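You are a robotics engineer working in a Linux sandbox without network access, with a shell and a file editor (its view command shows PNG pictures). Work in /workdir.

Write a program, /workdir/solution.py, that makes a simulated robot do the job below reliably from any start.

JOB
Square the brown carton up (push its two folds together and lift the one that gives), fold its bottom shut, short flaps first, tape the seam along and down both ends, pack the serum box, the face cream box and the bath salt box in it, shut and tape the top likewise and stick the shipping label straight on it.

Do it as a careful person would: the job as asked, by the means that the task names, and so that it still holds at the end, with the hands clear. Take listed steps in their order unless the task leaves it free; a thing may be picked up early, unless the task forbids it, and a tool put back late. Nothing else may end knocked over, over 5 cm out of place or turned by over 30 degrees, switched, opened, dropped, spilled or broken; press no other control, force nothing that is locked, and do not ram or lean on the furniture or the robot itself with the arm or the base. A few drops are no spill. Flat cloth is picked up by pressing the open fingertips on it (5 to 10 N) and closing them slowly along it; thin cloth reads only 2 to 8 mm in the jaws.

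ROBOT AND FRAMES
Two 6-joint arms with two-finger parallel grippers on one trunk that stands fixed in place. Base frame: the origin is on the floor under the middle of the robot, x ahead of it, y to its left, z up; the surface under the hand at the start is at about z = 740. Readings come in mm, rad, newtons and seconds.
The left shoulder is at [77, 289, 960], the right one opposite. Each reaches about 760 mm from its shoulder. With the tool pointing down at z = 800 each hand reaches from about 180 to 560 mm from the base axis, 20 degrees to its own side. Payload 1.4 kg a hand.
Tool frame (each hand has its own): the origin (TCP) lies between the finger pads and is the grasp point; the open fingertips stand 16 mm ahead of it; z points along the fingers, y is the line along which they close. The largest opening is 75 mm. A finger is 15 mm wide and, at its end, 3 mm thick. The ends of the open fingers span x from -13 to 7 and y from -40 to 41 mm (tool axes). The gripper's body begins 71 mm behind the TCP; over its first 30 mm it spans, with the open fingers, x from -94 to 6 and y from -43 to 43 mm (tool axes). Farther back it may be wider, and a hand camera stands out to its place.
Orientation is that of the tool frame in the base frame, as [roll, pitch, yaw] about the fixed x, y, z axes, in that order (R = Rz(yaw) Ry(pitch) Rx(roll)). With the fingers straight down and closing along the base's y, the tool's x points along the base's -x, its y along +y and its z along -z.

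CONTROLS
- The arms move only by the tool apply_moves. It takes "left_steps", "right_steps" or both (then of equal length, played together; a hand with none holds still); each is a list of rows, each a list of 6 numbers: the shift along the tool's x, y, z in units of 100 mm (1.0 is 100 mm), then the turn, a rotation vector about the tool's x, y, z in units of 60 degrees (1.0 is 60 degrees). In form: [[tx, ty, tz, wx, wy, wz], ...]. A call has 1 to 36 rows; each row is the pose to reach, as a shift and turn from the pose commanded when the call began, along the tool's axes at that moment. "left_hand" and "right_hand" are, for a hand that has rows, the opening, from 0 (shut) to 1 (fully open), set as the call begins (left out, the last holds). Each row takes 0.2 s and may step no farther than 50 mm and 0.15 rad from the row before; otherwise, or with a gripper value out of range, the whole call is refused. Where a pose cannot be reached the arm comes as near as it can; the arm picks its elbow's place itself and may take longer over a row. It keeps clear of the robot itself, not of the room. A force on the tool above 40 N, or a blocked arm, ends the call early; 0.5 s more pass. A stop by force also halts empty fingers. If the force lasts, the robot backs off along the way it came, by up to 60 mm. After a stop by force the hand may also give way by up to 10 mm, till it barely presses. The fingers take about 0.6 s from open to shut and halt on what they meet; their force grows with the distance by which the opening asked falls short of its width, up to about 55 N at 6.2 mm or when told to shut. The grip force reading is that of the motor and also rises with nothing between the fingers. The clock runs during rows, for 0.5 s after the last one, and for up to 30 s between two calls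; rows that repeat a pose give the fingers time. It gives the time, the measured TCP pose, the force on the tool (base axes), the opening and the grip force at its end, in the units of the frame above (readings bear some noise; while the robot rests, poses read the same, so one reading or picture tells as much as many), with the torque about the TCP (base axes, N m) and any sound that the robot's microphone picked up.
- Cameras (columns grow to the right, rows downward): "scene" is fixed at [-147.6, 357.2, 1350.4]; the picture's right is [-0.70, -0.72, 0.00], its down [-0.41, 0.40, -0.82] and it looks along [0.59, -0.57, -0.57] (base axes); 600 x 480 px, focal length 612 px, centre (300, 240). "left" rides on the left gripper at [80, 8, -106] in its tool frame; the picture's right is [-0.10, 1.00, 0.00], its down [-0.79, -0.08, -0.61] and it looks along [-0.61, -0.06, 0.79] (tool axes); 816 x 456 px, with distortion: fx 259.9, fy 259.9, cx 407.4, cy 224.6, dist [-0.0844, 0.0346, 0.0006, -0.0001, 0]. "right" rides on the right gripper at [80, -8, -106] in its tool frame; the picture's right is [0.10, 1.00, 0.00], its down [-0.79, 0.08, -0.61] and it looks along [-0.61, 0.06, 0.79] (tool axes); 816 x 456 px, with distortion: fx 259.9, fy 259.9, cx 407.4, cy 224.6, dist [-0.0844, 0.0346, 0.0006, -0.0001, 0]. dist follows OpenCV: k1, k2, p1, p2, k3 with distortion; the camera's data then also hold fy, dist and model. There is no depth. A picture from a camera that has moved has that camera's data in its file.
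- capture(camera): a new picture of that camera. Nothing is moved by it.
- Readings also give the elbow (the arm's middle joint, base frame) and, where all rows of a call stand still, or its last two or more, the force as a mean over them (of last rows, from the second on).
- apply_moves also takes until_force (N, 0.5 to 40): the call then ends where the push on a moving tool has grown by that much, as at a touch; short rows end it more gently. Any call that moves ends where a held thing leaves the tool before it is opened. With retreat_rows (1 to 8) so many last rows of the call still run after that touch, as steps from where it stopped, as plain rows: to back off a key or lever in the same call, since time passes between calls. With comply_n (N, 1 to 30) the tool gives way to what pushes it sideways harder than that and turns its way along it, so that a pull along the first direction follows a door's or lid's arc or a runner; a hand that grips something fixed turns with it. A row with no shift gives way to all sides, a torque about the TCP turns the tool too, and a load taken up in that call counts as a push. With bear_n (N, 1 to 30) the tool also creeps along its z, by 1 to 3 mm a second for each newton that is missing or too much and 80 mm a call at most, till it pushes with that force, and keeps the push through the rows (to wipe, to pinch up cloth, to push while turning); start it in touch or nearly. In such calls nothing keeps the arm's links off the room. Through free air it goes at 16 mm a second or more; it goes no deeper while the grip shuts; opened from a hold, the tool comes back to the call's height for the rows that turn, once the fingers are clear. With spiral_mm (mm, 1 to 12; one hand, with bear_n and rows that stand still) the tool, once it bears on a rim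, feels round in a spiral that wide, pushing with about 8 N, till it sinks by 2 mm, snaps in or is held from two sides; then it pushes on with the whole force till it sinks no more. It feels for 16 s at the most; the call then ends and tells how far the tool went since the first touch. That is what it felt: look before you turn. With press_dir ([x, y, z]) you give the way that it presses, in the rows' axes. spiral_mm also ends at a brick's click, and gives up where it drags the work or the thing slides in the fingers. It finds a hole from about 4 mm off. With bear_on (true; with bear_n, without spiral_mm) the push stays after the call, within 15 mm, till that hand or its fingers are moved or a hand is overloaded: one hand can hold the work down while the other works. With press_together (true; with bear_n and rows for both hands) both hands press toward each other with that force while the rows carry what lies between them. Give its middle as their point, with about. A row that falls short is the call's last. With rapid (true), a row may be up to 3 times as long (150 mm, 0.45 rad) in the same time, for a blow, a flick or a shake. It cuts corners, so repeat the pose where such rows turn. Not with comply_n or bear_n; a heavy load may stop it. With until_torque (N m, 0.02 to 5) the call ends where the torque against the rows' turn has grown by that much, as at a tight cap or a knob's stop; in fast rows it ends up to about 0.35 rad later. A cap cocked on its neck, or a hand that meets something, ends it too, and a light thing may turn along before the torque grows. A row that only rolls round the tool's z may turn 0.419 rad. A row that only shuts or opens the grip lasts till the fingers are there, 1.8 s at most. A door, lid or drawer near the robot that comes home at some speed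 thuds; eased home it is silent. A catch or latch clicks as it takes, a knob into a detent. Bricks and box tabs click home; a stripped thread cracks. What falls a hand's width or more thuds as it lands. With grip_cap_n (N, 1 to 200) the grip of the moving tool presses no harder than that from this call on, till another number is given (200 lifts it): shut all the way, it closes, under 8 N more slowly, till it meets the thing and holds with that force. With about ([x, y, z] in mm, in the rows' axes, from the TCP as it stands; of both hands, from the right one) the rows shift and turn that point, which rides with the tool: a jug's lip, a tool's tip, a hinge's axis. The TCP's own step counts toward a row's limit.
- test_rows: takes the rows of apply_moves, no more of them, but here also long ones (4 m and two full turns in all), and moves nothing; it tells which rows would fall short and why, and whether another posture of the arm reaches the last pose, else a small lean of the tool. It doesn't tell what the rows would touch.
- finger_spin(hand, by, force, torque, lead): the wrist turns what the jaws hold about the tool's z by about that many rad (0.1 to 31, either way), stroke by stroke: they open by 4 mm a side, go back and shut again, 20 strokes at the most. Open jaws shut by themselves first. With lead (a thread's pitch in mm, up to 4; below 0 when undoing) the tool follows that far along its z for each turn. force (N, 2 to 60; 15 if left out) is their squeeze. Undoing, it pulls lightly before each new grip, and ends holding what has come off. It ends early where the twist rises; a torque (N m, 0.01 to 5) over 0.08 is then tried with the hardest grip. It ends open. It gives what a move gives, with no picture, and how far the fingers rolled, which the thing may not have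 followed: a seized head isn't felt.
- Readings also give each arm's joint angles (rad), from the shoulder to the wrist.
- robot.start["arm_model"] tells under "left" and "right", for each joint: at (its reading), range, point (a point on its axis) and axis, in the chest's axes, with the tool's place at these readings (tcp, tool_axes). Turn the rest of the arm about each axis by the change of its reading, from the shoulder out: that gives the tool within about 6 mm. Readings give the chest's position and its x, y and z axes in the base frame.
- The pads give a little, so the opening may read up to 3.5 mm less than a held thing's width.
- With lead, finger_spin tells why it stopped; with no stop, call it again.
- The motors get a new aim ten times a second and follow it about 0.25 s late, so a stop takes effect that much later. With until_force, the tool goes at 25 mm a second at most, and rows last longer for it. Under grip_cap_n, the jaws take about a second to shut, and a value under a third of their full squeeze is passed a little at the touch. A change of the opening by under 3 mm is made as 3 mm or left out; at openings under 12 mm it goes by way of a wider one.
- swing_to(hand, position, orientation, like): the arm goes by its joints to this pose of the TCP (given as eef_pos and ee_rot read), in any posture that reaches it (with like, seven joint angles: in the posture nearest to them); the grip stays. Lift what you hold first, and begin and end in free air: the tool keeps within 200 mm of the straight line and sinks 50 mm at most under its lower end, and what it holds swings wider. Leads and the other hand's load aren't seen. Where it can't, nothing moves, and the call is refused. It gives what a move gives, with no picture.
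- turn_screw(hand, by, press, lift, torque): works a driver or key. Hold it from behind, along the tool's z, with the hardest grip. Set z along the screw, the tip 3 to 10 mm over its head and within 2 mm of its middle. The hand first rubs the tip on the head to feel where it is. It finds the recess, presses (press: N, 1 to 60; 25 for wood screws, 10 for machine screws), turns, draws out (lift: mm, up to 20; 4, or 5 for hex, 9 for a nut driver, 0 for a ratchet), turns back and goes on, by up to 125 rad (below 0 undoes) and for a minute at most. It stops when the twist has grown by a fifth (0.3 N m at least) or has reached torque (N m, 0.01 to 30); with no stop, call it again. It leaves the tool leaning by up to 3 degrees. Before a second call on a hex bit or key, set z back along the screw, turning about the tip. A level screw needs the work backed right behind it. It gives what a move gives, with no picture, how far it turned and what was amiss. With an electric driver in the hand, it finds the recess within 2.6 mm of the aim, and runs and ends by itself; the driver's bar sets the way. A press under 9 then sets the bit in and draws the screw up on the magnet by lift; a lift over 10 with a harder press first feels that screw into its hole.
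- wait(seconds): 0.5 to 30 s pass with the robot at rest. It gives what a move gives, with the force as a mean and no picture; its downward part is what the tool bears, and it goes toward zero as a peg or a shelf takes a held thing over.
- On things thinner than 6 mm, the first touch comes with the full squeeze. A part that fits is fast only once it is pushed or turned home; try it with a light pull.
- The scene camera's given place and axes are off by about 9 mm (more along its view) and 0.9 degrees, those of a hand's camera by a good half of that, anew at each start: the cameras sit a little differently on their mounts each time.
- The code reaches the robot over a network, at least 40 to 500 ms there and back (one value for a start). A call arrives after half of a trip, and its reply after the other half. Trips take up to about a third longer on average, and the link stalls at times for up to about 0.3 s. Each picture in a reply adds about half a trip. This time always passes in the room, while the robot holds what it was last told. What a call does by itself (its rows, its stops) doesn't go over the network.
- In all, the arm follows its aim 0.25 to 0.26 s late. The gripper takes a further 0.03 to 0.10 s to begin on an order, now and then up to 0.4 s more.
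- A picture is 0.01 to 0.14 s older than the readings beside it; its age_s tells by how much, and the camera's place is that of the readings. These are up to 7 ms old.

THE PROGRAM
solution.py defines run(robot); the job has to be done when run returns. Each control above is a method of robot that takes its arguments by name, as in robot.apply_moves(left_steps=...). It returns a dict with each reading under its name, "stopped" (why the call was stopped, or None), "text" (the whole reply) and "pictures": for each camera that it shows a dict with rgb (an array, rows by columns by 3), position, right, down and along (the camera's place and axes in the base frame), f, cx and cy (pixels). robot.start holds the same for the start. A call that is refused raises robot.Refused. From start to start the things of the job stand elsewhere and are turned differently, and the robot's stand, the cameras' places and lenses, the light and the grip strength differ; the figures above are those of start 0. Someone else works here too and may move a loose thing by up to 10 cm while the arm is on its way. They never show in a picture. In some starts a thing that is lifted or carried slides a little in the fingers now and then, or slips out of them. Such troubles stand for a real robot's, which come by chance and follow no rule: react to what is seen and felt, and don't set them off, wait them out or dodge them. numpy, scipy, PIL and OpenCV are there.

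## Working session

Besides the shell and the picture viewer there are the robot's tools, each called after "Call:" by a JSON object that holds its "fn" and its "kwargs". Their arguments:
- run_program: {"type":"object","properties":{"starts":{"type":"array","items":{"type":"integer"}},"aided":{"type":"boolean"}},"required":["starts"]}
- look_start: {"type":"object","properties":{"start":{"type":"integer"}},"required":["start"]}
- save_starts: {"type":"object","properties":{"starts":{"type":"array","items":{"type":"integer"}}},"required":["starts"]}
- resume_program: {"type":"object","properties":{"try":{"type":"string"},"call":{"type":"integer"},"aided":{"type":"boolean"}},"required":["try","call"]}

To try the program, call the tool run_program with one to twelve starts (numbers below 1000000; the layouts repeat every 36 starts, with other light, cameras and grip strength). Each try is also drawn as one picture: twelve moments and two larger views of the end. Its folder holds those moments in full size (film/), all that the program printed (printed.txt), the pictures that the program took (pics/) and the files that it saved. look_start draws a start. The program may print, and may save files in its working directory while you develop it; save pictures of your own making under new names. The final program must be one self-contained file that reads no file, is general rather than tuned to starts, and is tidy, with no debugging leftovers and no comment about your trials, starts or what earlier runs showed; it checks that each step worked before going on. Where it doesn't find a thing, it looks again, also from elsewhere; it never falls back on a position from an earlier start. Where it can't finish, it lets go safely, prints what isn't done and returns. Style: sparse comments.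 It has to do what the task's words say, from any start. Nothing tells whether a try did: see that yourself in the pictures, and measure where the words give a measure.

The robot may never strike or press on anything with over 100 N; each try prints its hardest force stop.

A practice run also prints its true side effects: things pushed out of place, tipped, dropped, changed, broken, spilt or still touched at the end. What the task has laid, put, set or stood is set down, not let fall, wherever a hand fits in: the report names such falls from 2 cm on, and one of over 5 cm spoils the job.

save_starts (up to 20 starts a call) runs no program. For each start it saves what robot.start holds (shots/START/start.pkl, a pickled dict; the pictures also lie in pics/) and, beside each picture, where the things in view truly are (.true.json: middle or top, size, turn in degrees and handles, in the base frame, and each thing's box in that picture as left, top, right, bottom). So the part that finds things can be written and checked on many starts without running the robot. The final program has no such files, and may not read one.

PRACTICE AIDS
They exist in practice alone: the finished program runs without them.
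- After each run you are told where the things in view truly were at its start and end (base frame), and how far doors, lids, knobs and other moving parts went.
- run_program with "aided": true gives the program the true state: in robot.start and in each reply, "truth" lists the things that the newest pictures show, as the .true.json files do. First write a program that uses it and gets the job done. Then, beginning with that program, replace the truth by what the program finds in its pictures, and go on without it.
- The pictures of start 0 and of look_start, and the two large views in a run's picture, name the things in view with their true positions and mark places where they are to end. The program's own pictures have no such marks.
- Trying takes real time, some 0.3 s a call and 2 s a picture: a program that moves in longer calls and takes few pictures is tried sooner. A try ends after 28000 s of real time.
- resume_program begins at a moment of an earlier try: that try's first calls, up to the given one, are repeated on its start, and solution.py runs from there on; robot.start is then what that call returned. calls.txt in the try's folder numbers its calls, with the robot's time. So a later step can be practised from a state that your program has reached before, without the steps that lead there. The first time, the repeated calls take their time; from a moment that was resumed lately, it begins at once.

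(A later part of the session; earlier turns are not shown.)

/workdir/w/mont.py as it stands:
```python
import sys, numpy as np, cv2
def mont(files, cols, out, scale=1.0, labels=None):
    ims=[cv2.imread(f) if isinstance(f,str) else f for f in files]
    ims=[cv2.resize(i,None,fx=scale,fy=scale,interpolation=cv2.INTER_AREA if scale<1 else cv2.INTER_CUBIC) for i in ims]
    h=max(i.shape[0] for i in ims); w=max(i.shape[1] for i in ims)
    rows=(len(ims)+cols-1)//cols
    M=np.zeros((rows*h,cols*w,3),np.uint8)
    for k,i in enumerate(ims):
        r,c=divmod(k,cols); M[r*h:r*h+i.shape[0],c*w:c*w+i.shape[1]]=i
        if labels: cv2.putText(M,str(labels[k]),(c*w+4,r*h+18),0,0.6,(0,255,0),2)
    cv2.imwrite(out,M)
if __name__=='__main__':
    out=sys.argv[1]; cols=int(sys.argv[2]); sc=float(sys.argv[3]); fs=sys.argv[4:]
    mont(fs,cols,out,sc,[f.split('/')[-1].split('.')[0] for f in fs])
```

View /workdir/runs/003_start3/pics/000_scene.png

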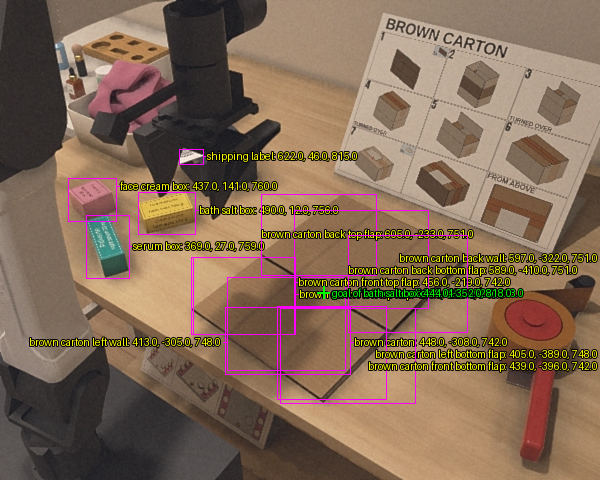

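```bash
cd /workdir; cat > w/kin0.py <<'E'
import pickle,numpy as np
from scipy.spatial.transform import Rotation as Ro
np.set_printoptions(precision=3,suppress=True,linewidth=150)
for s in (0,1,2):
  d=pickle.load(open(f'shots/{s}/start.pkl','rb'))
  for h in('left','right'):
    m=d['arm_model'][h]
    at=np.array(m['at']);P=np.array(m['point']);A=np.array(m['axis']);tcp=np.array(m['tcp']);R=np.array(m['tool_axes']).T
    q0=np.array([0,0,0,np.pi/2,np.pi/2,np.pi/2,0])
    for j in range(7):
        if j==2: continue
        r=Ro.from_rotvec(A[j]/np.linalg.norm(A[j])*(q0[j]-at[j])).as_matrix()
        for k in range(j+1,7):
            P[k]=P[j]+r@(P[k]-P[j]);A[k]=r@A[k]
        tcp=P[j]+r@(tcp-P[j]);R=r@R
    print(s,h);print(np.c_[P,A][[0,1,3,4,5,6]]);print(tcp,R.ravel())
E
python3 w/kin0.py
```

```text
0 left
[[ 60.    300.    -40.9     0.      0.     -1.   ]
 [ 79.997 299.992   0.     -0.      1.      0.   ]
 [ 79.983 299.995 264.048  -0.      1.      0.   ]
 [324.975 300.026 324.019  -0.      1.      0.   ]
 [364.428 300.01  250.027   1.      0.      0.   ]
 [324.976 299.962 214.715  -0.     -0.      1.   ]]
[280.977 299.962  83.71 ] [-1. -0.  0. -0.  1.  0. -0.  0. -1.]
0 right
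[[  60.    -300.     -40.9      0.       0.       1.   ]
 [  79.968 -299.977    0.      -0.       1.       0.   ]
 [  79.993 -300.009  264.041   -0.       1.      -0.   ]
 [ 325.033 -299.932  324.014   -0.       1.      -0.   ]
 [ 364.46  -299.972  250.027   -1.       0.      -0.   ]
 [ 324.978 -299.972  214.705    0.       0.      -1.   ]]
[ 281.031 -299.946   83.743] [-1. -0.  0. -0.  1.  0. -0. -0. -1.]
1 left
[[ 60.    300.    -40.9     0.      0.     -1.   ]
 [ 80.014 299.954   0.      0.      1.      0.   ]
 [ 79.967 299.945 263.973   0.      1.     -0.   ]
 [325.    299.97  324.014   0.      1.      0.   ]
 [364.475 300.039 249.965   1.     -0.     -0.   ]
 [324.961 300.03  214.712   0.      0.      1.   ]]
[280.94  300.029  83.643] [-1. -0. -0.  0.  1. -0.  0. -0. -1.]
1 right
[[  60.    -300.     -40.9      0.       0.       1.   ]
 [  80.019 -299.958    0.       0.       1.       0.   ]
 [  80.033 -299.996  264.045    0.       1.       0.   ]
 [ 325.003 -300.014  323.998    0.       1.       0.   ]
 [ 364.465 -299.963  250.037   -1.      -0.       0.   ]
 [ 324.962 -299.993  214.693   -0.       0.      -1.   ]]
[ 280.984 -299.96    83.645] [-1. -0. -0.  0.  1.  0.  0.  0. -1.]
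2 left
[[ 60.    300.    -40.9     0.      0.     -1.   ]
 [ 80.028 300.002   0.      0.      1.      0.   ]
 [ 79.972 299.956 264.022   0.      1.      0.   ]
 [325.02  300.008 323.96    0.      1.     -0.   ]
 [364.492 300.037 249.954   1.     -0.     -0.   ]
 [325.033 299.988 214.654   0.      0.      1.   ]]
[280.964 300.015  83.658] [-1.  0. -0.  0.  1. -0.  0. -0. -1.]
2 right
[[  60.    -300.     -40.9      0.       0.       1.   ]
 [  79.964 -299.959    0.       0.       1.       0.   ]
 [  79.988 -299.931  263.965    0.       1.       0.   ]
 [ 324.988 -300.02   324.071    0.       1.      -0.   ]
 [ 364.486 -300.03   249.998   -1.       0.      -0.   ]
 [ 324.933 -300.041  214.77     0.      -0.      -1.   ]]
[ 280.945 -299.989   83.728] [-1. -0.  0. -0.  1. -0. -0. -0. -1.]
```

```bash
cd /workdir; cat > solution.py <<'E'
import os, sys, time, numpy as np
def run(robot):
    print(os.getcwd(), sys.version)
    print([a for a in dir(robot) if not a.startswith('_')])
    print(robot.start.keys())
    r=robot.apply_moves(right_steps=[[0,0,-0.1*i,0,0,0] for i in range(1,5)])
    print(r['text']); print(r.keys()); print(r['pictures'].keys())
    r=robot.test_rows(right_steps=[[0,0,-3,0,0,0]])
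    print(r)
    r=robot.apply_moves(right_steps=[[0,0,-0.3*i,0,0,0] for i in range(1,6)])
    print(r['text'])
    r=robot.apply_moves(right_steps=[[0,0,0.1*i,0,0,0] for i in range(1,6)])
    print(r['text'])
    r=robot.wait(seconds=1)
    print(r['text'])
    r=robot.capture(camera='right')
    print(r['text']); print(r.keys())
    print(r.get('truth'))
E
```

```text
(no output)
```

Call:
{"fn": "run_program", "kwargs": {"starts": [31], "aided": true}}

```text
start 31: the program ran to its end; ended at 7 s after 6 calls; force stops 0; side effects: none; picture: runs/004_start31/film.png
truly, at the start (base frame, mm): brown carton middle [485.0, -210.0, 742.0], turned -90.0 degrees; serum box middle [363.0, 26.0, 759.0], turned -145.0 degrees; brown carton inside top [440.0, -210.0, 818.0], turned -90.0 degrees; face cream box middle [470.0, 135.0, 760.0], turned -90.0 degrees; bath salt box middle [494.0, -34.0, 756.0], turned 78.0 degrees; shipping label middle [599.0, 60.0, 815.0], turned -90.0 degrees; brown carton front bottom flap middle [396.0, -210.0, 742.0], turned to 0.0 degrees (shut 90.0, open 0.0); brown carton left bottom flap middle [400.0, -175.0, 748.0], turned to 0.0 degrees (shut 90.0, open 0.0); brown carton back bottom flap middle [396.0, -360.0, 751.0], turned to 0.0 degrees (shut 90.0, open 0.0); brown carton left wall middle [485.0, -175.0, 748.0], turned to 2.0 degrees (shut 90.0, open 0.0); brown carton back wall middle [485.0, -360.0, 751.0], turned to 178.0 degrees (shut 90.0, open 0.0); brown carton left top flap middle [570.0, -175.0, 748.0], turned to 0.0 degrees (shut 90.0, open 0.0); brown carton front top flap middle [574.0, -210.0, 742.0], turned to 0.0 degrees (shut 90.0, open 0.0); brown carton back top flap middle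 [574.0, -360.0, 751.0], turned to 0.0 degrees (shut 90.0, open 0.0)
truly, at the end (base frame, mm): brown carton middle [485.0, -210.0, 742.0], turned -90.0 degrees; serum box middle [363.0, 26.0, 759.0], turned -145.0 degrees; brown carton inside top [440.0, -210.0, 818.0], turned -90.0 degrees; face cream box middle [470.0, 135.0, 760.0], turned -90.0 degrees; bath salt box middle [494.0, -34.0, 756.0], turned 78.0 degrees; shipping label middle [599.0, 60.0, 815.0], turned -90.0 degrees; brown carton front bottom flap middle [396.0, -210.0, 742.0], turned to 0.0 degrees (shut 90.0, open 0.0); brown carton left bottom flap middle [400.0, -175.0, 748.0], turned to 0.0 degrees (shut 90.0, open 0.0); brown carton back bottom flap middle [396.0, -360.0, 751.0], turned to 0.0 degrees (shut 90.0, open 0.0); brown carton left wall middle [485.0, -175.0, 748.0], turned to 2.0 degrees (shut 90.0, open 0.0); brown carton back wall middle [485.0, -360.0, 751.0], turned to 178.0 degrees (shut 90.0, open 0.0); brown carton left top flap middle [570.0, -175.0, 748.0], turned to 0.0 degrees (shut 90.0, open 0.0); brown carton front top flap middle [574.0, -210.0, 742.0], turned to 0.0 degrees (shut 90.0, open 0.0); brown carton back top flap middle [574.0, -360.0, 751.0], turned to 0.0 degrees (shut 90.0, open 0.0)
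truly, parts that move: brown carton front bottom flap turns from 90 (shut) to 0 (open) degrees: 0 at the start, 0 to 0 on the way, 0 at the end; brown carton left bottom flap turns from 90 (shut) to 0 (open) degrees: 0 at the start, 0 to 0 on the way, 0 at the end; brown carton back bottom flap turns from 90 (shut) to 0 (open) degrees: 0 at the start, 0 to 0 on the way, 0 at the end; brown carton left wall turns from 90 (shut) to 0 (open) degrees: 2 at the start, 2 to 2 on the way, 2 at the end; brown carton back wall turns from 90 (shut) to 0 (open) degrees: 178 at the start, 178 to 178 on the way, 178 at the end; brown carton left top flap turns from 90 (shut) to 0 (open) degrees: 0 at the start, 0 to 0 on the way, 0 at the end; brown carton front top flap turns from 90 (shut) to 0 (open) degrees: 0 at the start, 0 to 0 on the way, 0 at the end; brown carton back top flap turns from 90 (shut) to 0 (open) degrees: 0 at the start, 0 to 0 on the way, 0 at the end
.0], 'size': [220.0, 101.0, 4.0], 'yaw': -90.0, 'tilt': 0, 'foot_top_z': [740.0, 743.0]}, {'name': 'serum box', 'centre': [363.0, 26.0, 759.0], 'size': [110.0, 38.0, 38.0], 'yaw': -145.0, 'tilt': 0, 'foot_top_z': [740.0, 778.0]}, {'name': 'brown carton inside', 'top': [440.0, -210.0, 818.0], 'size': [208.0, 138.0], 'yaw': -90.0}, {'name': 'face cream box', 'centre': [470.0, 135.0, 760.0], 'size': [56.0, 56.0, 41.0], 'yaw': -90.0, 'tilt': 0, 'foot_top_z': [740.0, 781.0]}, {'name': 'bath salt box', 'centre': [494.0, -34.0, 756.0], 'size': [85.0, 50.0, 32.0], 'yaw': 78.0, 'tilt': 0, 'foot_top_z': [740.0, 772.0]}, {'name': 'shipping label', 'centre': [599.0, 60.0, 815.0], 'size': [76.0, 114.0, 0.0], 'yaw': -90.0, 'tilt': 0, 'foot_top_z': [814.0, 816.0]}, {'name': 'brown carton front bottom flap', 'centre': [396.0, -210.0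, 742.0], 'handles': [[366.0, -174.0, 742.0]], 'moves': 'turns', 'axis': [0.0, 1.0, 0.0], 'pivot': [434.0, -210.0, 742.0], 'now': 0.0, 'shut_open': [90.0, 0.0]}, {'name': 'brown carton left bottom flap', 'centre': [400.0, -175.0, 748.0], 'handles': [[370.0, -199.0, 749.0]], 'moves': 'turns', 'axis': [0.0, -1.0, 0.03], 'pivot': [438.0, -175.0, 748.0], 'now': 0.0, 'shut_open': [90.0, 0.0]}, {'name': 'brown carton back bottom flap', 'centre': [396.0, -360.0, 751.0], 'handles': [[366.0, -396.0, 751.0]], 'moves': 'turns', 'axis': [0.0, -1.0, 0.0], 'pivot': [434.0, -360.0, 751.0], 'now': 0.0, 'shut_open': [90.0, 0.0]}, {'name': 'brown carton left wall', 'centre': [485.0, -175.0, 748.0], 'moves': 'turns', 'axis': [-1.0, 0.0, 0.0], 'pivot': [485.0, -250.0, 749.0], 'now': 2.0, 'shut_open': [90.0, 0.0]}, {'name': 'brown carton back wall', 'centre': [485.0, -360.0, 751.0], 'moves': 'turns', 'axis': [-1.0, 0.0, 0.0], 'pivot': [485.0, -470.0, 749.0], 'now': 178.0, 'shut_open': [90.0, 0.0]}, {'name': 'brown carton left top flap', 'centre': [570.0, -175.0, 748.0], 'handles': [[600.0, -175.0, 748.0]], 'moves': 'turns', 'axis': [0.0, 1.0, -0.03], 'pivot': [532.0, -175.0, 748.0], 'now': 0.0, 'shut_open': [90.0, 0.0]}, {'name': 'brown carton front top flap', 'centre': [574.0, -210.0, 742.0], 'handles': [[604.0, -210.0, 742.0]], 'moves': 'turns', 'axis': [0.0, -1.0, 0.0], 'pivot': [536.0, -210.0, 742.0], 'now': 0.0, 'shut_open': [90.0, 0.0]}, {'name': 'brown carton back top flap', 'centre': [574.0, -360.0, 751.0], 'handles': [[604.0, -360.0, 751.0]], 'moves': 'turns', 'axis': [0.0, 1.0, 0.0], 'pivot': [536.0, -360.0, 751.0], 'now': 0.0, 'shut_open': [90.0, 0.0]}]
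```

```bash
cd /workdir; ls -R runs/004_start31; cut -c1-700 runs/004_start31/printed.txt | grep -v '^left_\|^chest' | head -90; cat runs/004_start31/calls.txt
```

```text
runs/004_start31:
calls.txt
film
film.png
pics
printed.txt
solution.py

runs/004_start31/film:
00_0s.png
01_0s.png
02_0s.png
03_6s.png
04_6s.png
05_6s.png
06_6s.png
07_6s.png
08_6s.png
09_7s.png
10_7s.png
11_7s.png

runs/004_start31/pics:
000_left.json
000_left.png
000_right.json
000_right.png
000_scene.json
000_scene.png
007_right.json
007_right.png
/workdir/runs/004_start31 3.13.15 (main, Aug  5 2026, 12:25:43) [GCC 15.3.0]
['Refused', 'start']
dict_keys(['stopped', 'text', 't', 'left_eef_pos', 'left_ee_rot', 'left_contact_force', 'left_wrist_torque', 'left_opening', 'left_gripper_force', 'left_joint angles', 'left_elbow', 'right_eef_pos', 'right_ee_rot', 'right_contact_force', 'right_wrist_torque', 'right_opening', 'right_gripper_force', 'right_joint angles', 'right_elbow', 'chest position', 'chest axes', 'truth', 'pictures', 'arm_model'])
t: 1.5
right_eef_pos: [320.5, -227.5, 992.1]
right_ee_rot: [3.136, -0.005, -3.14]
right_contact_force: [-4.0, -1.0, -3.2]
right_wrist_torque: [0.01, -0.1, 0.0]
right_opening: 75.0
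right_gripper_force: 0.1
right_joint angles: [0.23, 0.161, 0.0, 1.606, 1.381, 1.564, 0.229]
right_elbow: [120.1, -286.2, 1220.9]
right joints allow a turn about the tool's z of: [1.92, -2.443]
dict_keys(['stopped', 'text', 't', 'left_eef_pos', 'left_ee_rot', 'left_contact_force', 'left_wrist_torque', 'left_opening', 'left_gripper_force', 'left_joint angles', 'left_elbow', 'right_eef_pos', 'right_ee_rot', 'right_contact_force', 'right_wrist_torque', 'right_opening', 'right_gripper_force', 'right_joint angles', 'right_elbow', "right joints allow a turn about the tool's z of", 'chest position', 'chest axes', 'truth', 'pictures'])
dict_keys([])
{'stopped': None, 'text': 'right hand would fall short: row 1 (row 1: joint 4 at its end (1 is at the shoulder); short by 265.0 mm and 0.0 rad; no clear posture reaches the last pose from here)', 'right hand would fall short': 'row 1 (row 1: joint 4 at its end (1 is at the shoulder); short by 265.0 mm and 0.0 rad; no clear posture reaches the last pose from here)', 'truth': [{'name': 'brown carton', 'centre': [485.0, -210.0, 742.0], 'size': [220.0, 101.0, 4.0], 'yaw': -90.0, 'tilt': 0, 'foot_top_z': [740.0, 743.0]}, {'name': 'serum box', 'centre': [363.0, 26.0, 759.0], 'size': [110.0, 38.0, 38.0], 'yaw': -145.0, 'tilt': 0, 'foot_top_z': [740.0, 778.0]}, {'name': 'brown carton inside', 'top':
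t: 2.9
right_eef_pos: [320.4, -228.7, 1031.6]
right_ee_rot: [3.132, 0.012, -3.141]
right_contact_force: [-3.0, 0.4, -2.6]
right_wrist_torque: [-0.01, -0.03, -0.06]
right_opening: 75.0
right_gripper_force: 0.1
right_joint angles: [0.227, 0.162, 0.0, 1.442, 1.524, 1.564, 0.227]
right_elbow: [121.0, -286.1, 1221.1]
right hand out of reach, approached as far as the arm can: row 2 (row 2: joint 4 at its end (1 is at the shoulder); short by 25.0 mm and 0.0 rad)
right joints allow a turn about the tool's z of: [1.92, -2.443]
t: 4.7
right_eef_pos: [322.6, -227.3, 983.3]
right_ee_rot: [3.135, 0.002, -3.14]
right_contact_force: [2.0, 0.4, 1.2]
right_wrist_torque: [-0.02, 0.04, 0.02]
right_opening: 75.0
right_gripper_force: 0.1
right_joint angles: [0.229, 0.161, 0.0, 1.639, 1.339, 1.564, 0.227]
right_elbow: [121.0, -286.1, 1221.1]
right joints allow a turn about the tool's z of: [1.92, -2.443]
t: 6.4
right_eef_pos: [322.1, -227.6, 982.1]
right_ee_rot: [3.135, 0.0, -3.14]
right_contact_force: [2.5, 0.7, 1.0]
right_mean force: [2.94, 0.64, 1.19]
right_wrist_torque: [-0.02, 0.04, 0.04]
right_opening: 75.0
right_gripper_force: 0.1
right_joint angles: [0.229, 0.161, 0.0, 1.644, 1.337, 1.564, 0.227]
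right_elbow: [120.0, -286.0, 1221.1]
taken
dict_keys(['stopped', 'text', 'taken', 'truth', 'pictures'])
[{'name': 'brown carton', 'centre': [485.0, -210.0, 742.0], 'size': [220.0, 101.0, 4.0], 'yaw': -90.0, 'tilt': 0, 'foot_top_z': [740.0, 743.0]}, {'name': 'serum box', 'centre': [363.0, 26.0, 759.0], 'size': [110.0, 38.0, 38.0], 'yaw': -145.0, 'tilt': 0, 'foot_top_z': [740.0, 778.0]}, {'name': 'brown carton inside', 'top': [440.0, -210.0, 818.0], 'size': [208.0, 138.0], 'yaw': -90.0}, {'name': 'face cream box', 'centre': [470.0, 135.0, 760.0], 'size': [56.0, 56.0, 41.0], 'yaw': -90.0, 'tilt': 0, 'foot_top_z': [740.0, 781.0]}, {'name': 'bath salt box', 'centre': [494.0, -34.0, 756.0], 'size': [85.0, 50.0, 32.0], 'yaw': 78.0, 'tilt': 0, 'foot_top_z': [740.0, 772.0]}, {'name': 'shipping label', 
1 1.5 s apply_moves
2 1.8 s test_rows
3 2.9 s apply_moves
4 4.7 s apply_moves
5 6.4 s wait
6 6.6 s capture
```

```bash
mkdir -p /workdir/src; cd /workdir; cat > src/base.py <<'E'
import numpy as np
import cv2
from scipy.spatial.transform import Rotation

HANDS = ("left", "right")
SIDE = {"left": 1.0, "right": -1.0}
X, Y, Z = np.eye(3)
Q_LO = np.array([-2.583, -1.536, 0.035, -1.536, 0.035, -2.059])
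Q_HI = np.array([3.019, 2.059, 3.054, 1.536, 3.107, 2.059])
UPPER, FORE, FORE_BEND = 264.0, float(np.hypot(245.0, 60.0)), float(np.arctan2(60.0, 245.0))
WRIST, HAND_LEN, HAND_OFF = 74.0, 166.3, 44.0


def unit(v):
    v = np.asarray(v, float)
    return v / np.linalg.norm(v)


def rot(axis, deg):
    return Rotation.from_rotvec(unit(axis) * np.radians(deg)).as_matrix()


def rotvec(R):
    return Rotation.from_matrix(R).as_rotvec()


def pose(p=(0, 0, 0), R=None):
    T = np.eye(4)
    T[:3, 3] = p
    if R is not None:
        T[:3, :3] = R
    return T


def inv(T):
    return pose(-T[:3, :3].T @ T[:3, 3], T[:3, :3].T)


def put(T, pts):
    return np.asarray(pts, float) @ T[:3, :3].T + T[:3, 3]


def frame(z, x):
    """Tool axes with the fingers along z and the camera's side as near to x as can be."""
    z = unit(z)
    x = unit(np.asarray(x, float) - z * np.dot(x, z))
    return np.column_stack([x, np.cross(z, x), z])


def heading(deg):
    return np.array([np.cos(np.radians(deg)), np.sin(np.radians(deg)), 0.0])


def shifted(T, d):
    return pose(T[:3, 3] + d, T[:3, :3])


def turned(T, point, axis, deg):
    R = rot(axis, deg)
    return pose(point + R @ (T[:3, 3] - point), R @ T[:3, :3])


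def blend(A, B, s):
    R = A[:3, :3] @ Rotation.from_rotvec(s * rotvec(A[:3, :3].T @ B[:3, :3])).as_matrix()
    return pose(A[:3, 3] + s * (B[:3, 3] - A[:3, 3]), R)


def gap(A, B):
    return np.linalg.norm(B[:3, 3] - A[:3, 3]), np.linalg.norm(rotvec(A[:3, :3].T @ B[:3, :3]))


def links(hand, q):
    """Points on the six joint axes, the axes, and the tool's pose."""
    s = SIDE[hand]
    yaw = -s * q[0]
    e, n = np.array([np.cos(yaw), np.sin(yaw), 0.0]), np.array([-np.sin(yaw), np.cos(yaw), 0.0])
    root = np.array([60.0, 300.0 * s, 960.0])
    a2, a3, a4 = q[1], q[1] + q[2] - FORE_BEND, q[1] + q[2] + q[3]
    shoulder = root + 20.0 * e
    elbow = shoulder + UPPER * (np.sin(a2) * e + np.cos(a2) * Z)
    wrist = elbow + FORE * (np.sin(a3) * e + np.cos(a3) * Z)
    d = np.sin(a4) * e + np.cos(a4) * Z
    k = np.cross(d, n)
    centre = wrist + WRIST * d
    b = s * (q[4] - np.pi / 2)
    z, y0 = np.cos(b) * d + np.sin(b) * n, np.cos(b) * n - np.sin(b) * d
    x0 = np.cross(y0, z)
    c = -s * q[5]
    x = np.cos(c) * x0 + np.sin(c) * y0
    T = pose(centre + HAND_LEN * z + HAND_OFF * x, np.column_stack([x, np.cross(z, x), z]))
    return np.array([root, shoulder, elbow, wrist, centre, centre]), np.array([-s * Z, n, n, n, s * k, -s * z]), T


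def fk(hand, q):
    return links(hand, q)[2]


def ik(hand, T):
    """Joint angles for a tool pose and their least distance to a limit (below 0: out of reach)."""
    s = SIDE[hand]
    x, z = T[:3, 0], T[:3, 2]
    v = T[:3, 3] - HAND_LEN * z - HAND_OFF * x - np.array([60.0, 300.0 * s, 960.0])
    yaw = np.arctan2(v[1], v[0])
    e, n = np.array([np.cos(yaw), np.sin(yaw), 0.0]), np.array([-np.sin(yaw), np.cos(yaw), 0.0])
    b = np.arcsin(np.clip(z @ n, -1, 1))
    a4 = np.arctan2(z @ e, z[2]) % (2 * np.pi)
    d = np.sin(a4) * e + np.cos(a4) * Z
    r, h = v @ e - 20.0 - WRIST * np.sin(a4), v[2] - WRIST * np.cos(a4)
    reach = np.hypot(r, h)
    bend = np.arccos(np.clip((reach ** 2 - UPPER ** 2 - FORE ** 2) / (2 * UPPER * FORE), -1, 1))
    a2 = np.arctan2(r, h) - np.arctan2(FORE * np.sin(bend), UPPER + FORE * np.cos(bend))
    y0 = np.cos(b) * n - np.sin(b) * d
    c = np.arctan2(x @ y0, x @ np.cross(y0, z))
    q3 = bend + FORE_BEND
    q = np.array([-s * yaw, a2, q3, a4 - a2 - q3, np.pi / 2 + s * b, -s * c])
    room = min(np.min(q - Q_LO), np.min(Q_HI - q), (UPPER + FORE - 4.0 - reach) / 100.0)
    return q, room
E
cat > w/t_kin.py <<'E'
import sys; sys.path.insert(0,'/workdir/src')
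from base import *
import pickle
for s in range(5):
    d=pickle.load(open(f'/workdir/shots/{s}/start.pkl','rb'))
    for h in HANDS:
        q=np.delete(d[h+'_joint angles'],2)
        T=pose(d[h+'_eef_pos'],Rotation.from_euler('xyz',d[h+'_ee_rot']).as_matrix())
        print(gap(T,fk(h,q)),np.round(ik(h,T)[0]-q,3))
# compare with generic model for random q
rng=np.random.default_rng(0)
for h in HANDS:
  for k in range(3):
    q=rng.uniform([-1,-.5,.6,-1.4,.3,-2],[1,1,2,1.4,2.8,2])
    m=d['arm_model'][h]
    at=np.array(m['at']);P=np.array(m['point']);A=np.array(m['axis']);tcp=np.array(m['tcp']);R=np.array(m['tool_axes']).T
    q0=np.insert(q,2,0)
    for j in range(7):
        if j==2: continue
        r=Rotation.from_rotvec(A[j]/np.linalg.norm(A[j])*(q0[j]-at[j])).as_matrix()
        for k in range(j+1,7):
            P[k]=P[j]+r@(P[k]-P[j]);A[k]=r@A[k]
        tcp=P[j]+r@(tcp-P[j]);R=r@R
    print(gap(pose(tcp+[0,0,960],R),fk(h,q)),np.abs(ik(h,fk(h,q))[0]-q).max(), np.abs(links(h,q)[1]-np.delete(A,2,0)).max())
E
python3 w/t_kin.py
```

```text
(np.float64(0.5743318581702623), np.float64(0.0020549123984609056)) [ 0.001  0.    -0.002  0.001 -0.001 -0.001]
(np.float64(0.5690009320945733), np.float64(0.0019116286128296324)) [ 0.001  0.     0.001  0.    -0.     0.   ]
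(np.float64(0.35001374908792376), np.float64(0.0021134972540596824)) [-0.001  0.    -0.     0.001  0.001  0.001]
(np.float64(0.1089626609219552), np.float64(0.0026464744424154587)) [ 0.     0.001 -0.001  0.001  0.    -0.002]
(np.float64(0.33239373869058725), np.float64(0.001302241039177501)) [-0.    -0.001  0.001 -0.001 -0.001 -0.   ]
(np.float64(0.34173370881706855), np.float64(0.0012544665220043704)) [-0.001 -0.001  0.002 -0.002  0.001 -0.   ]
(np.float64(0.33523438544453615), np.float64(0.002523908911918074)) [ 0.001 -0.     0.001 -0.001 -0.001 -0.001]
(np.float64(0.2437950615445377), np.float64(0.0010176630788394235)) [ 0.     0.    -0.001  0.001  0.001  0.001]
(np.float64(0.4540406425356541), np.float64(0.0006412621103907552)) [-0.001  0.001 -0.001  0.     0.    -0.001]
(np.float64(0.32214752850996714), np.float64(0.001286348166350129)) [ 0.002 -0.     0.001  0.     0.001  0.001]
(np.float64(0.17423574043452167), np.float64(0.000103129806044134)) 6.283185307179586 7.724776007722589e-05
(np.float64(0.07986339677765755), np.float64(8.977151548833215e-05)) 4.440892098500626e-16 7.791081080549961e-05
(np.float64(0.17602044047102217), np.float64(0.00010972659601289624)) 4.440892098500626e-16 8.16712058431257e-05
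(np.float64(0.05632153431021462), np.float64(0.00017596130802185415)) 6.283185307179588 0.00015200002969822934
(np.float64(0.03321610814166107), np.float64(0.0001749748601312928)) 4.440892098500626e-16 0.00010993681432497349
(np.float64(0.08976711551797778), np.float64(7.956642662773047e-05)) 1.4432899320127035e-15 0.00010772944027631626
```

```bash
cd /workdir; cat > src/motion0.py <<'E'
from base import *
import pickle, os


def line(A, B, mm=30.0, rad=0.12, ease=True):
    d, a = gap(A, B)
    n = max(1, int(np.ceil(max(d / mm, a / rad))))
    return [blend(A, B, (i + 1) / n) for i in range(n)]


def joint_line(hand, A, B, mm=40.0, rad=0.13):
    qa, qb = ik(hand, A)[0], ik(hand, B)[0]
    n = 1
    while True:
        P = [fk(hand, qa + (qb - qa) * i / n) for i in range(n + 1)]
        g = np.array([gap(a, b) for a, b in zip(P, P[1:])]).max(0)
        if g[0] <= mm and g[1] <= rad:
            return P[1:]
        n += 1


class Bot:
    def __init__(self, robot, state=None):
        self.robot = robot
        self.log = []
        self.n = 0
        self.note(robot.start)
        self.cmd = {h: self.read[h].copy() for h in HANDS}
        self.mem = {}
        if state:
            s = pickle.load(open(state, 'rb'))
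            self.cmd, self.n, self.mem = s['cmd'], s['n'], s['mem']
            self.note(s['last'])

    def note(self, r):
        if 'left_eef_pos' in r:
            self.last = r
            self.read = {h: pose(r[h + '_eef_pos'], Rotation.from_euler('xyz', r[h + '_ee_rot']).as_matrix()) for h in HANDS}
            self.q = {h: np.delete(r[h + '_joint angles'], 2) for h in HANDS}
            self.force = {h: np.array(r.get(h + '_mean force', r[h + '_contact_force']), float) for h in HANDS}
            self.opening = {h: r[h + '_opening'] for h in HANDS}

    def save(self):
        pickle.dump(dict(cmd=self.cmd, n=self.n, mem=self.mem, last={k: v for k, v in self.last.items() if k != 'pictures'}), open(f'state{self.n}.pkl', 'wb'))
        pickle.dump(self.log, open('log.pkl', 'wb'))
        open('last_n', 'w').write(str(self.n))

    def call(self, name, **kw):
        r = getattr(self.robot, name)(**kw)
        self.n += 1
        self.note(r)
        self.log.append(dict(n=self.n, name=name, kw=kw, r=r, cmd=dict(self.cmd)))
        return r

    def rows(self, paths, grips=None, hold=0, **kw):
        grips = dict(grips or {})
        for h in grips:
            paths.setdefault(h, [self.cmd[h]])
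        n = max(len(p) for p in paths.values()) + hold
        paths = {h: p + [p[-1]] * (n - len(p)) for h, p in paths.items()}
        for i in range(0, n, 36):
            args = dict(kw)
            for h, p in paths.items():
                D = [inv(self.cmd[h]) @ T for T in p[i:i + 36]]
                args[h + '_steps'] = [[*map(float, T[:3, 3] / 100), *map(float, rotvec(T[:3, :3]) / (np.pi / 3))] for T in D]
                if h in grips and i == 0:
                    args[h + '_hand'] = float(grips[h])
            r = self.call('apply_moves', **args)
            short = 'out of reach' in r['text']
            for h, p in paths.items():
                self.cmd[h] = self.read[h].copy() if (r['stopped'] or short) else p[min(i + 35, n - 1)]
            extra = [l for l in r['text'].split('\n') if not l.startswith(('left_', 'right_', 'chest', 't:')) and 'allow a turn' not in l]
            if r['stopped'] or extra:
                print('   #', self.n, r['stopped'], extra)
            if r['stopped'] or short:
                break
        self.save()
        return r

    def go(self, mm=35.0, rad=0.12, joint=False, grips=None, hold=1, kw=None, **goals):
        paths = {}
        for h, G in goals.items():
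            G = G if isinstance(G, list) else [G]
            A, P = self.cmd[h], []
            for B in G:
                P += joint_line(h, A, B) if joint else line(A, B, mm, rad)
                A = B
            room = min(ik(h, T)[1] for T in P)
            if room < 0:
                print('   ! out of reach', h, round(room, 3), np.round(ik(h, P[-1])[0], 2))
            paths[h] = P
        return self.rows(paths, grips, hold, **(kw or {}))

    def look(self, cam):
        r = self.call('capture', camera=cam)
        self.log[-1]['q'] = dict(self.q)
        self.log[-1]['read'] = dict(self.read)
        self.truth = {t['name']: t for t in r.get('truth', [])}
        self.save()
        return r['pictures'][cam]

    def show(self, tag=''):
        s = f'[{self.n}] t={self.last["t"]} {tag}'
        for h in HANDS:
            s += f' | {h[0]} p={np.round(self.read[h][:3,3]).astype(int).tolist()} e={np.round(self.read[h][:3,3]-self.cmd[h][:3,3]).astype(int).tolist()} F={np.round(self.force[h],1).tolist()} o={self.opening[h]}'
        print(s)


def tool(p, az, tilt=0.0, roll=0.0):
    """Fingers tilted from straight down toward the heading az; the camera on the side away from az."""
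    e = heading(az)
    z = np.sin(np.radians(tilt)) * e - np.cos(np.radians(tilt)) * Z
    x = -np.cos(np.radians(tilt)) * e - np.sin(np.radians(tilt)) * Z
    return pose(p, frame(z, x) @ rot(Z, roll))
E
cat > solution.py <<'E'
import sys; sys.path.insert(0,'/workdir/src')
from motion0 import *
def run(robot):
    b=Bot(robot)
    b.go(right=tool([360,-540,920],-35,0),left=tool([480,100,900],-15,20),joint=True); b.show()
    b.look('right'); b.look('left')
    b.go(right=tool([480,-570,850],-35,0),left=tool([470,60,830],0,50,0),joint=True); b.show()
    b.look('right'); b.look('left')
    b.go(right=tool([520,-540,850],-80,20,0),left=tool([500,170,860],-60,30,0),joint=True); b.show()
    b.look('right'); b.look('left')
    b.go(right=tool([540,-240,940],0,50),left=tool([380,150,960],-20,0,0),joint=True); b.show()
    b.look('right'); 
    b.go(right=tool([380,-100,950],0,0),left=tool([380,50,950],-80,55,0),joint=True); b.show()
    b.look('left'); b.look('right'); b.look('scene')
E
```

```text
(no output)
```

Call:
{"fn": "run_program", "kwargs": {"starts": [31], "aided": true}}

```text
start 31: the program ran to its end; ended at 19 s after 15 calls; force stops 0; side effects: none; picture: runs/005_start31/film.png
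truly, at the start (base frame, mm): brown carton middle [485.0, -210.0, 742.0], turned -90.0 degrees; serum box middle [363.0, 26.0, 759.0], turned -145.0 degrees; brown carton inside top [440.0, -210.0, 818.0], turned -90.0 degrees; face cream box middle [470.0, 135.0, 760.0], turned -90.0 degrees; bath salt box middle [494.0, -34.0, 756.0], turned 78.0 degrees; shipping label middle [599.0, 60.0, 815.0], turned -90.0 degrees; brown carton front bottom flap middle [396.0, -210.0, 742.0], turned to 0.0 degrees (shut 90.0, open 0.0); brown carton left bottom flap middle [400.0, -175.0, 748.0], turned to 0.0 degrees (shut 90.0, open 0.0); brown carton back bottom flap middle [396.0, -360.0, 751.0], turned to 0.0 degrees (shut 90.0, open 0.0); brown carton left wall middle [485.0, -175.0, 748.0], turned to 2.0 degrees (shut 90.0, open 0.0); brown carton back wall middle [485.0, -360.0, 751.0], turned to 178.0 degrees (shut 90.0, open 0.0); brown carton left top flap middle [570.0, -175.0, 748.0], turned to 0.0 degrees (shut 90.0, open 0.0); brown carton front top flap middle [574.0, -210.0, 742.0], turned to 0.0 degrees (shut 90.0, open 0.0); brown carton back top flap middle [574.0, -360.0, 751.0], turned to 0.0 degrees (shut 90.0, open 0.0)
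truly, at the end (base frame, mm): brown carton middle [485.0, -210.0, 742.0], turned -90.0 degrees; serum box middle [363.0, 26.0, 759.0], turned -145.0 degrees; brown carton inside top [440.0, -210.0, 818.0], turned -90.0 degrees; face cream box middle [470.0, 135.0, 760.0], turned -90.0 degrees; bath salt box middle [494.0, -34.0, 756.0], turned 78.0 degrees; shipping label middle [599.0, 60.0, 815.0], turned -90.0 degrees; brown carton left bottom flap middle [400.0, -175.0, 748.0], turned to 0.0 degrees (shut 90.0, open 0.0); brown carton front bottom flap middle [396.0, -210.0, 742.0], turned to 0.0 degrees (shut 90.0, open 0.0); brown carton left wall middle [485.0, -175.0, 748.0], turned to 2.0 degrees (shut 90.0, open 0.0); brown carton left top flap middle [570.0, -175.0, 748.0], turned to 0.0 degrees (shut 90.0, open 0.0); label feeder middle [625.0, 60.0, 777.0], turned -90.0 degrees; brown carton front top flap middle [574.0, -210.0, 742.0], turned to 0.0 degrees (shut 90.0, open 0.0); brown carton back bottom flap middle [396.0, -360.0, 751.0], turned to 0.0 degrees (shut 90.0, open 0.0); brown carton back wall middle [485.0, -360.0, 751.0], turned to 178.0 degrees (shut 90.0, open 0.0); brown carton back top flap middle [574.0, -360.0, 751.0], turned to 0.0 degrees (shut 90.0, open 0.0); pink pyjama shorts middle [721.0, 284.0, 781.0], its own corners (two of the hem, then the upper outer ends) [[677.0, 299.0, 745.0], [685.0, 188.0, 746.0], [798.0, 184.0, 745.0], [820.0, 313.0, 747.0]], the middle of its top edge [749.0, 218.0, 745.0], 17% lying open
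truly, parts that move: brown carton front bottom flap turns from 90 (shut) to 0 (open) degrees: 0 at the start, 0 to 0 on the way, 0 at the end; brown carton left bottom flap turns from 90 (shut) to 0 (open) degrees: 0 at the start, 0 to 0 on the way, 0 at the end; brown carton back bottom flap turns from 90 (shut) to 0 (open) degrees: 0 at the start, 0 to 0 on the way, 0 at the end; brown carton left wall turns from 90 (shut) to 0 (open) degrees: 2 at the start, 2 to 2 on the way, 2 at the end; brown carton back wall turns from 90 (shut) to 0 (open) degrees: 178 at the start, 178 to 178 on the way, 178 at the end; brown carton left top flap turns from 90 (shut) to 0 (open) degrees: 0 at the start, 0 to 0 on the way, 0 at the end; brown carton front top flap turns from 90 (shut) to 0 (open) degrees: 0 at the start, 0 to 0 on the way, 0 at the end; brown carton back top flap turns from 90 (shut) to 0 (open) degrees: 0 at the start, 0 to 0 on the way, 0 at the end
[1] t=3.3  | l p=[474, 100, 903] e=[-6, 0, 3] F=[-4.1, 1.7, -1.1] o=75.0 | r p=[359, -540, 921] e=[-1, 0, 1] F=[-4.0, 3.5, -2.0] o=75.0
   ! out of reach right -0.04 [-0.57  1.33  0.24  1.57  1.57  0.04]
[4] t=6.1  | l p=[470, 62, 825] e=[0, 2, -5] F=[4.3, -3.2, -1.1] o=75.0 | r p=[482, -576, 853] e=[21, -18, 8] F=[-11.1, 7.2, -2.3] o=75.0
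   ! out of reach right -0.035 [-0.46  1.    0.85  1.08  1.85  0.91]
[7] t=10.1  | l p=[498, 170, 862] e=[-2, 0, 2] F=[-4.7, -1.6, -0.4] o=75.0 | r p=[520, -541, 843] e=[0, -1, -7] F=[8.6, -5.4, 0.3] o=75.0
[10] t=14.2  | l p=[379, 151, 954] e=[-1, 1, -6] F=[0.9, -0.2, -1.6] o=75.0 | r p=[542, -242, 936] e=[2, -2, -4] F=[2.5, 0.3, 0.0] o=75.0
[12] t=18.0  | l p=[383, 51, 948] e=[3, 1, -2] F=[3.7, -0.7, 0.4] o=75.0 | r p=[379, -104, 952] e=[-1, -4, 2] F=[-5.2, -3.1, -1.9] o=75.0
```

```bash
cd /workdir; d=$(ls -d runs/* | tail -1); ls $d/pics/*.png; python3 w/mont.py w/a.png 2 1.0 $(ls $d/pics/*.png | grep -v 000_ | head -6); python3 w/mont.py w/b.png 2 1.0 $(ls $d/pics/*.png | grep -v 000_ | tail -4)
```

```text
runs/005_start31/pics/000_left.png
runs/005_start31/pics/000_right.png
runs/005_start31/pics/000_scene.png
runs/005_start31/pics/002_right.png
runs/005_start31/pics/003_left.png
runs/005_start31/pics/006_right.png
runs/005_start31/pics/007_left.png
runs/005_start31/pics/009_right.png
runs/005_start31/pics/010_left.png
runs/005_start31/pics/013_right.png
runs/005_start31/pics/015_left.png
runs/005_start31/pics/016_right.png
runs/005_start31/pics/017_scene.png
```

View /workdir/w/a.png

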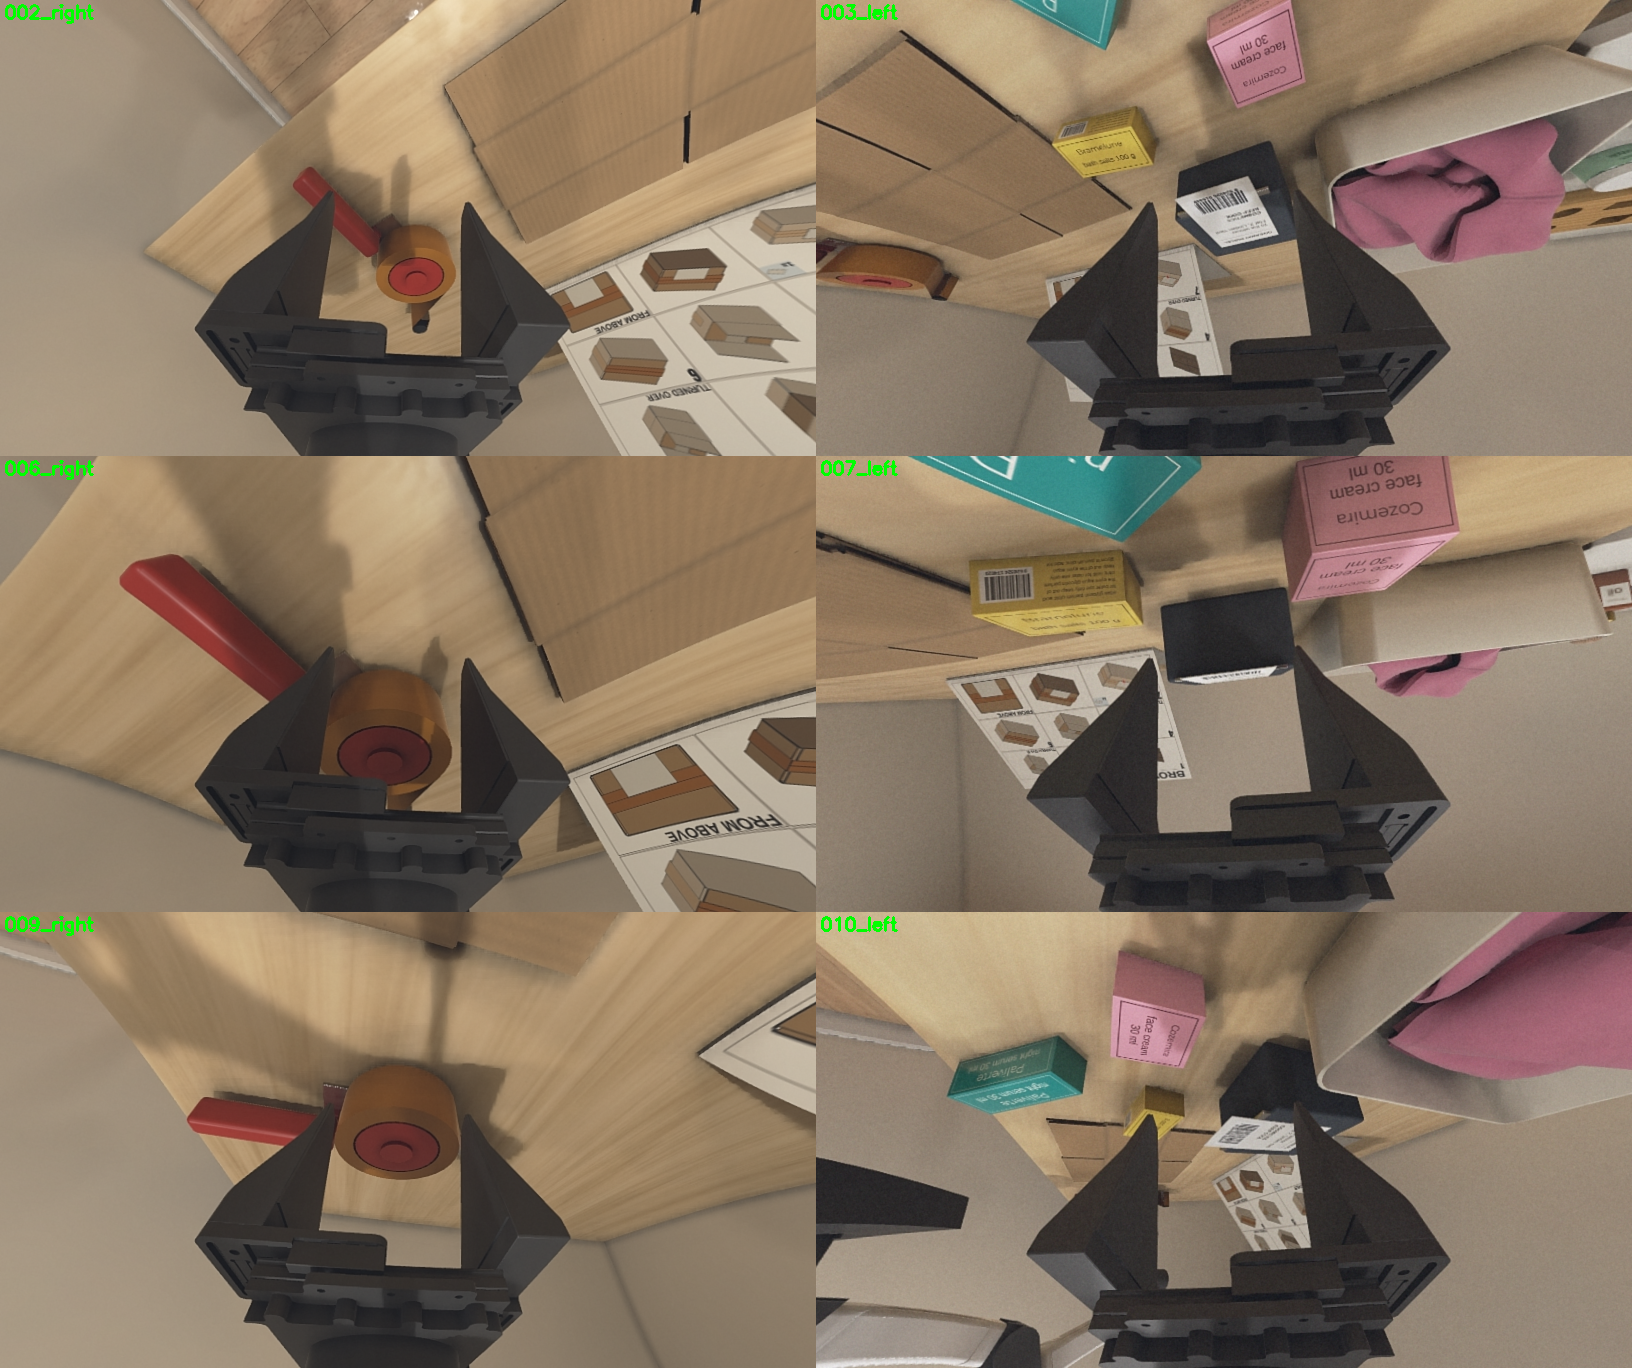

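View /workdir/w/b.png

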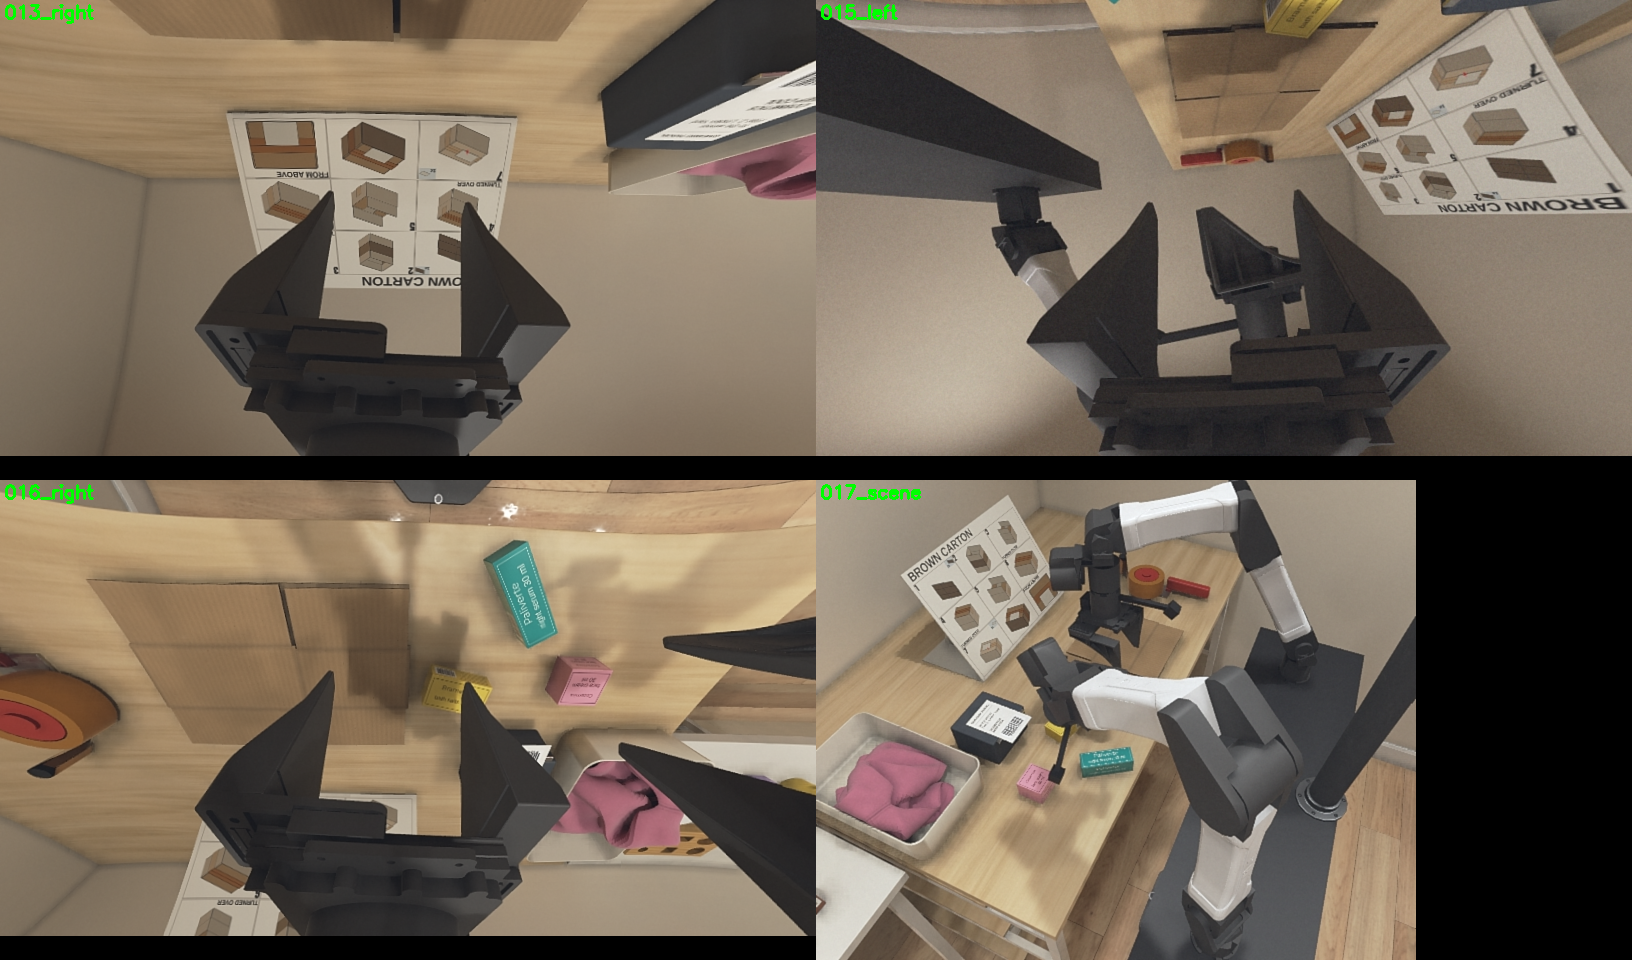

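```bash
cd /workdir; cat > w/crop.py <<'E'
import sys,cv2,numpy as np
sys.path.insert(0,'/workdir/w')
from mont import mont
def crop(f,x0,y0,x1,y1,s,flip=False,gamma=1.0):
    im=cv2.imread(f)[y0:y1,x0:x1]
    im=cv2.resize(im,None,fx=s,fy=s,interpolation=cv2.INTER_CUBIC)
    if flip: im=im[::-1,::-1].copy()
    return (255*(im/255.)**gamma).astype(np.uint8)
E
python3 -c "
import sys; sys.path.insert(0,'w')
from crop import *
p='runs/005_start31/pics/'
mont([crop(p+'013_right.png',220,100,530,300,3,True),crop('shots/2/pics/000_scene.png',360,10,600,340,2),crop('shots/3/pics/000_scene.png',440,260,600,480,3),crop('shots/2/pics/000_scene.png',370,360,570,480,4),crop('shots/4/pics/000_scene.png',210,370,450,480,4),crop(p+'009_right.png',180,130,480,290,3,gamma=0.6)],2,'w/a.png')
"
```

```text
(no output)
```

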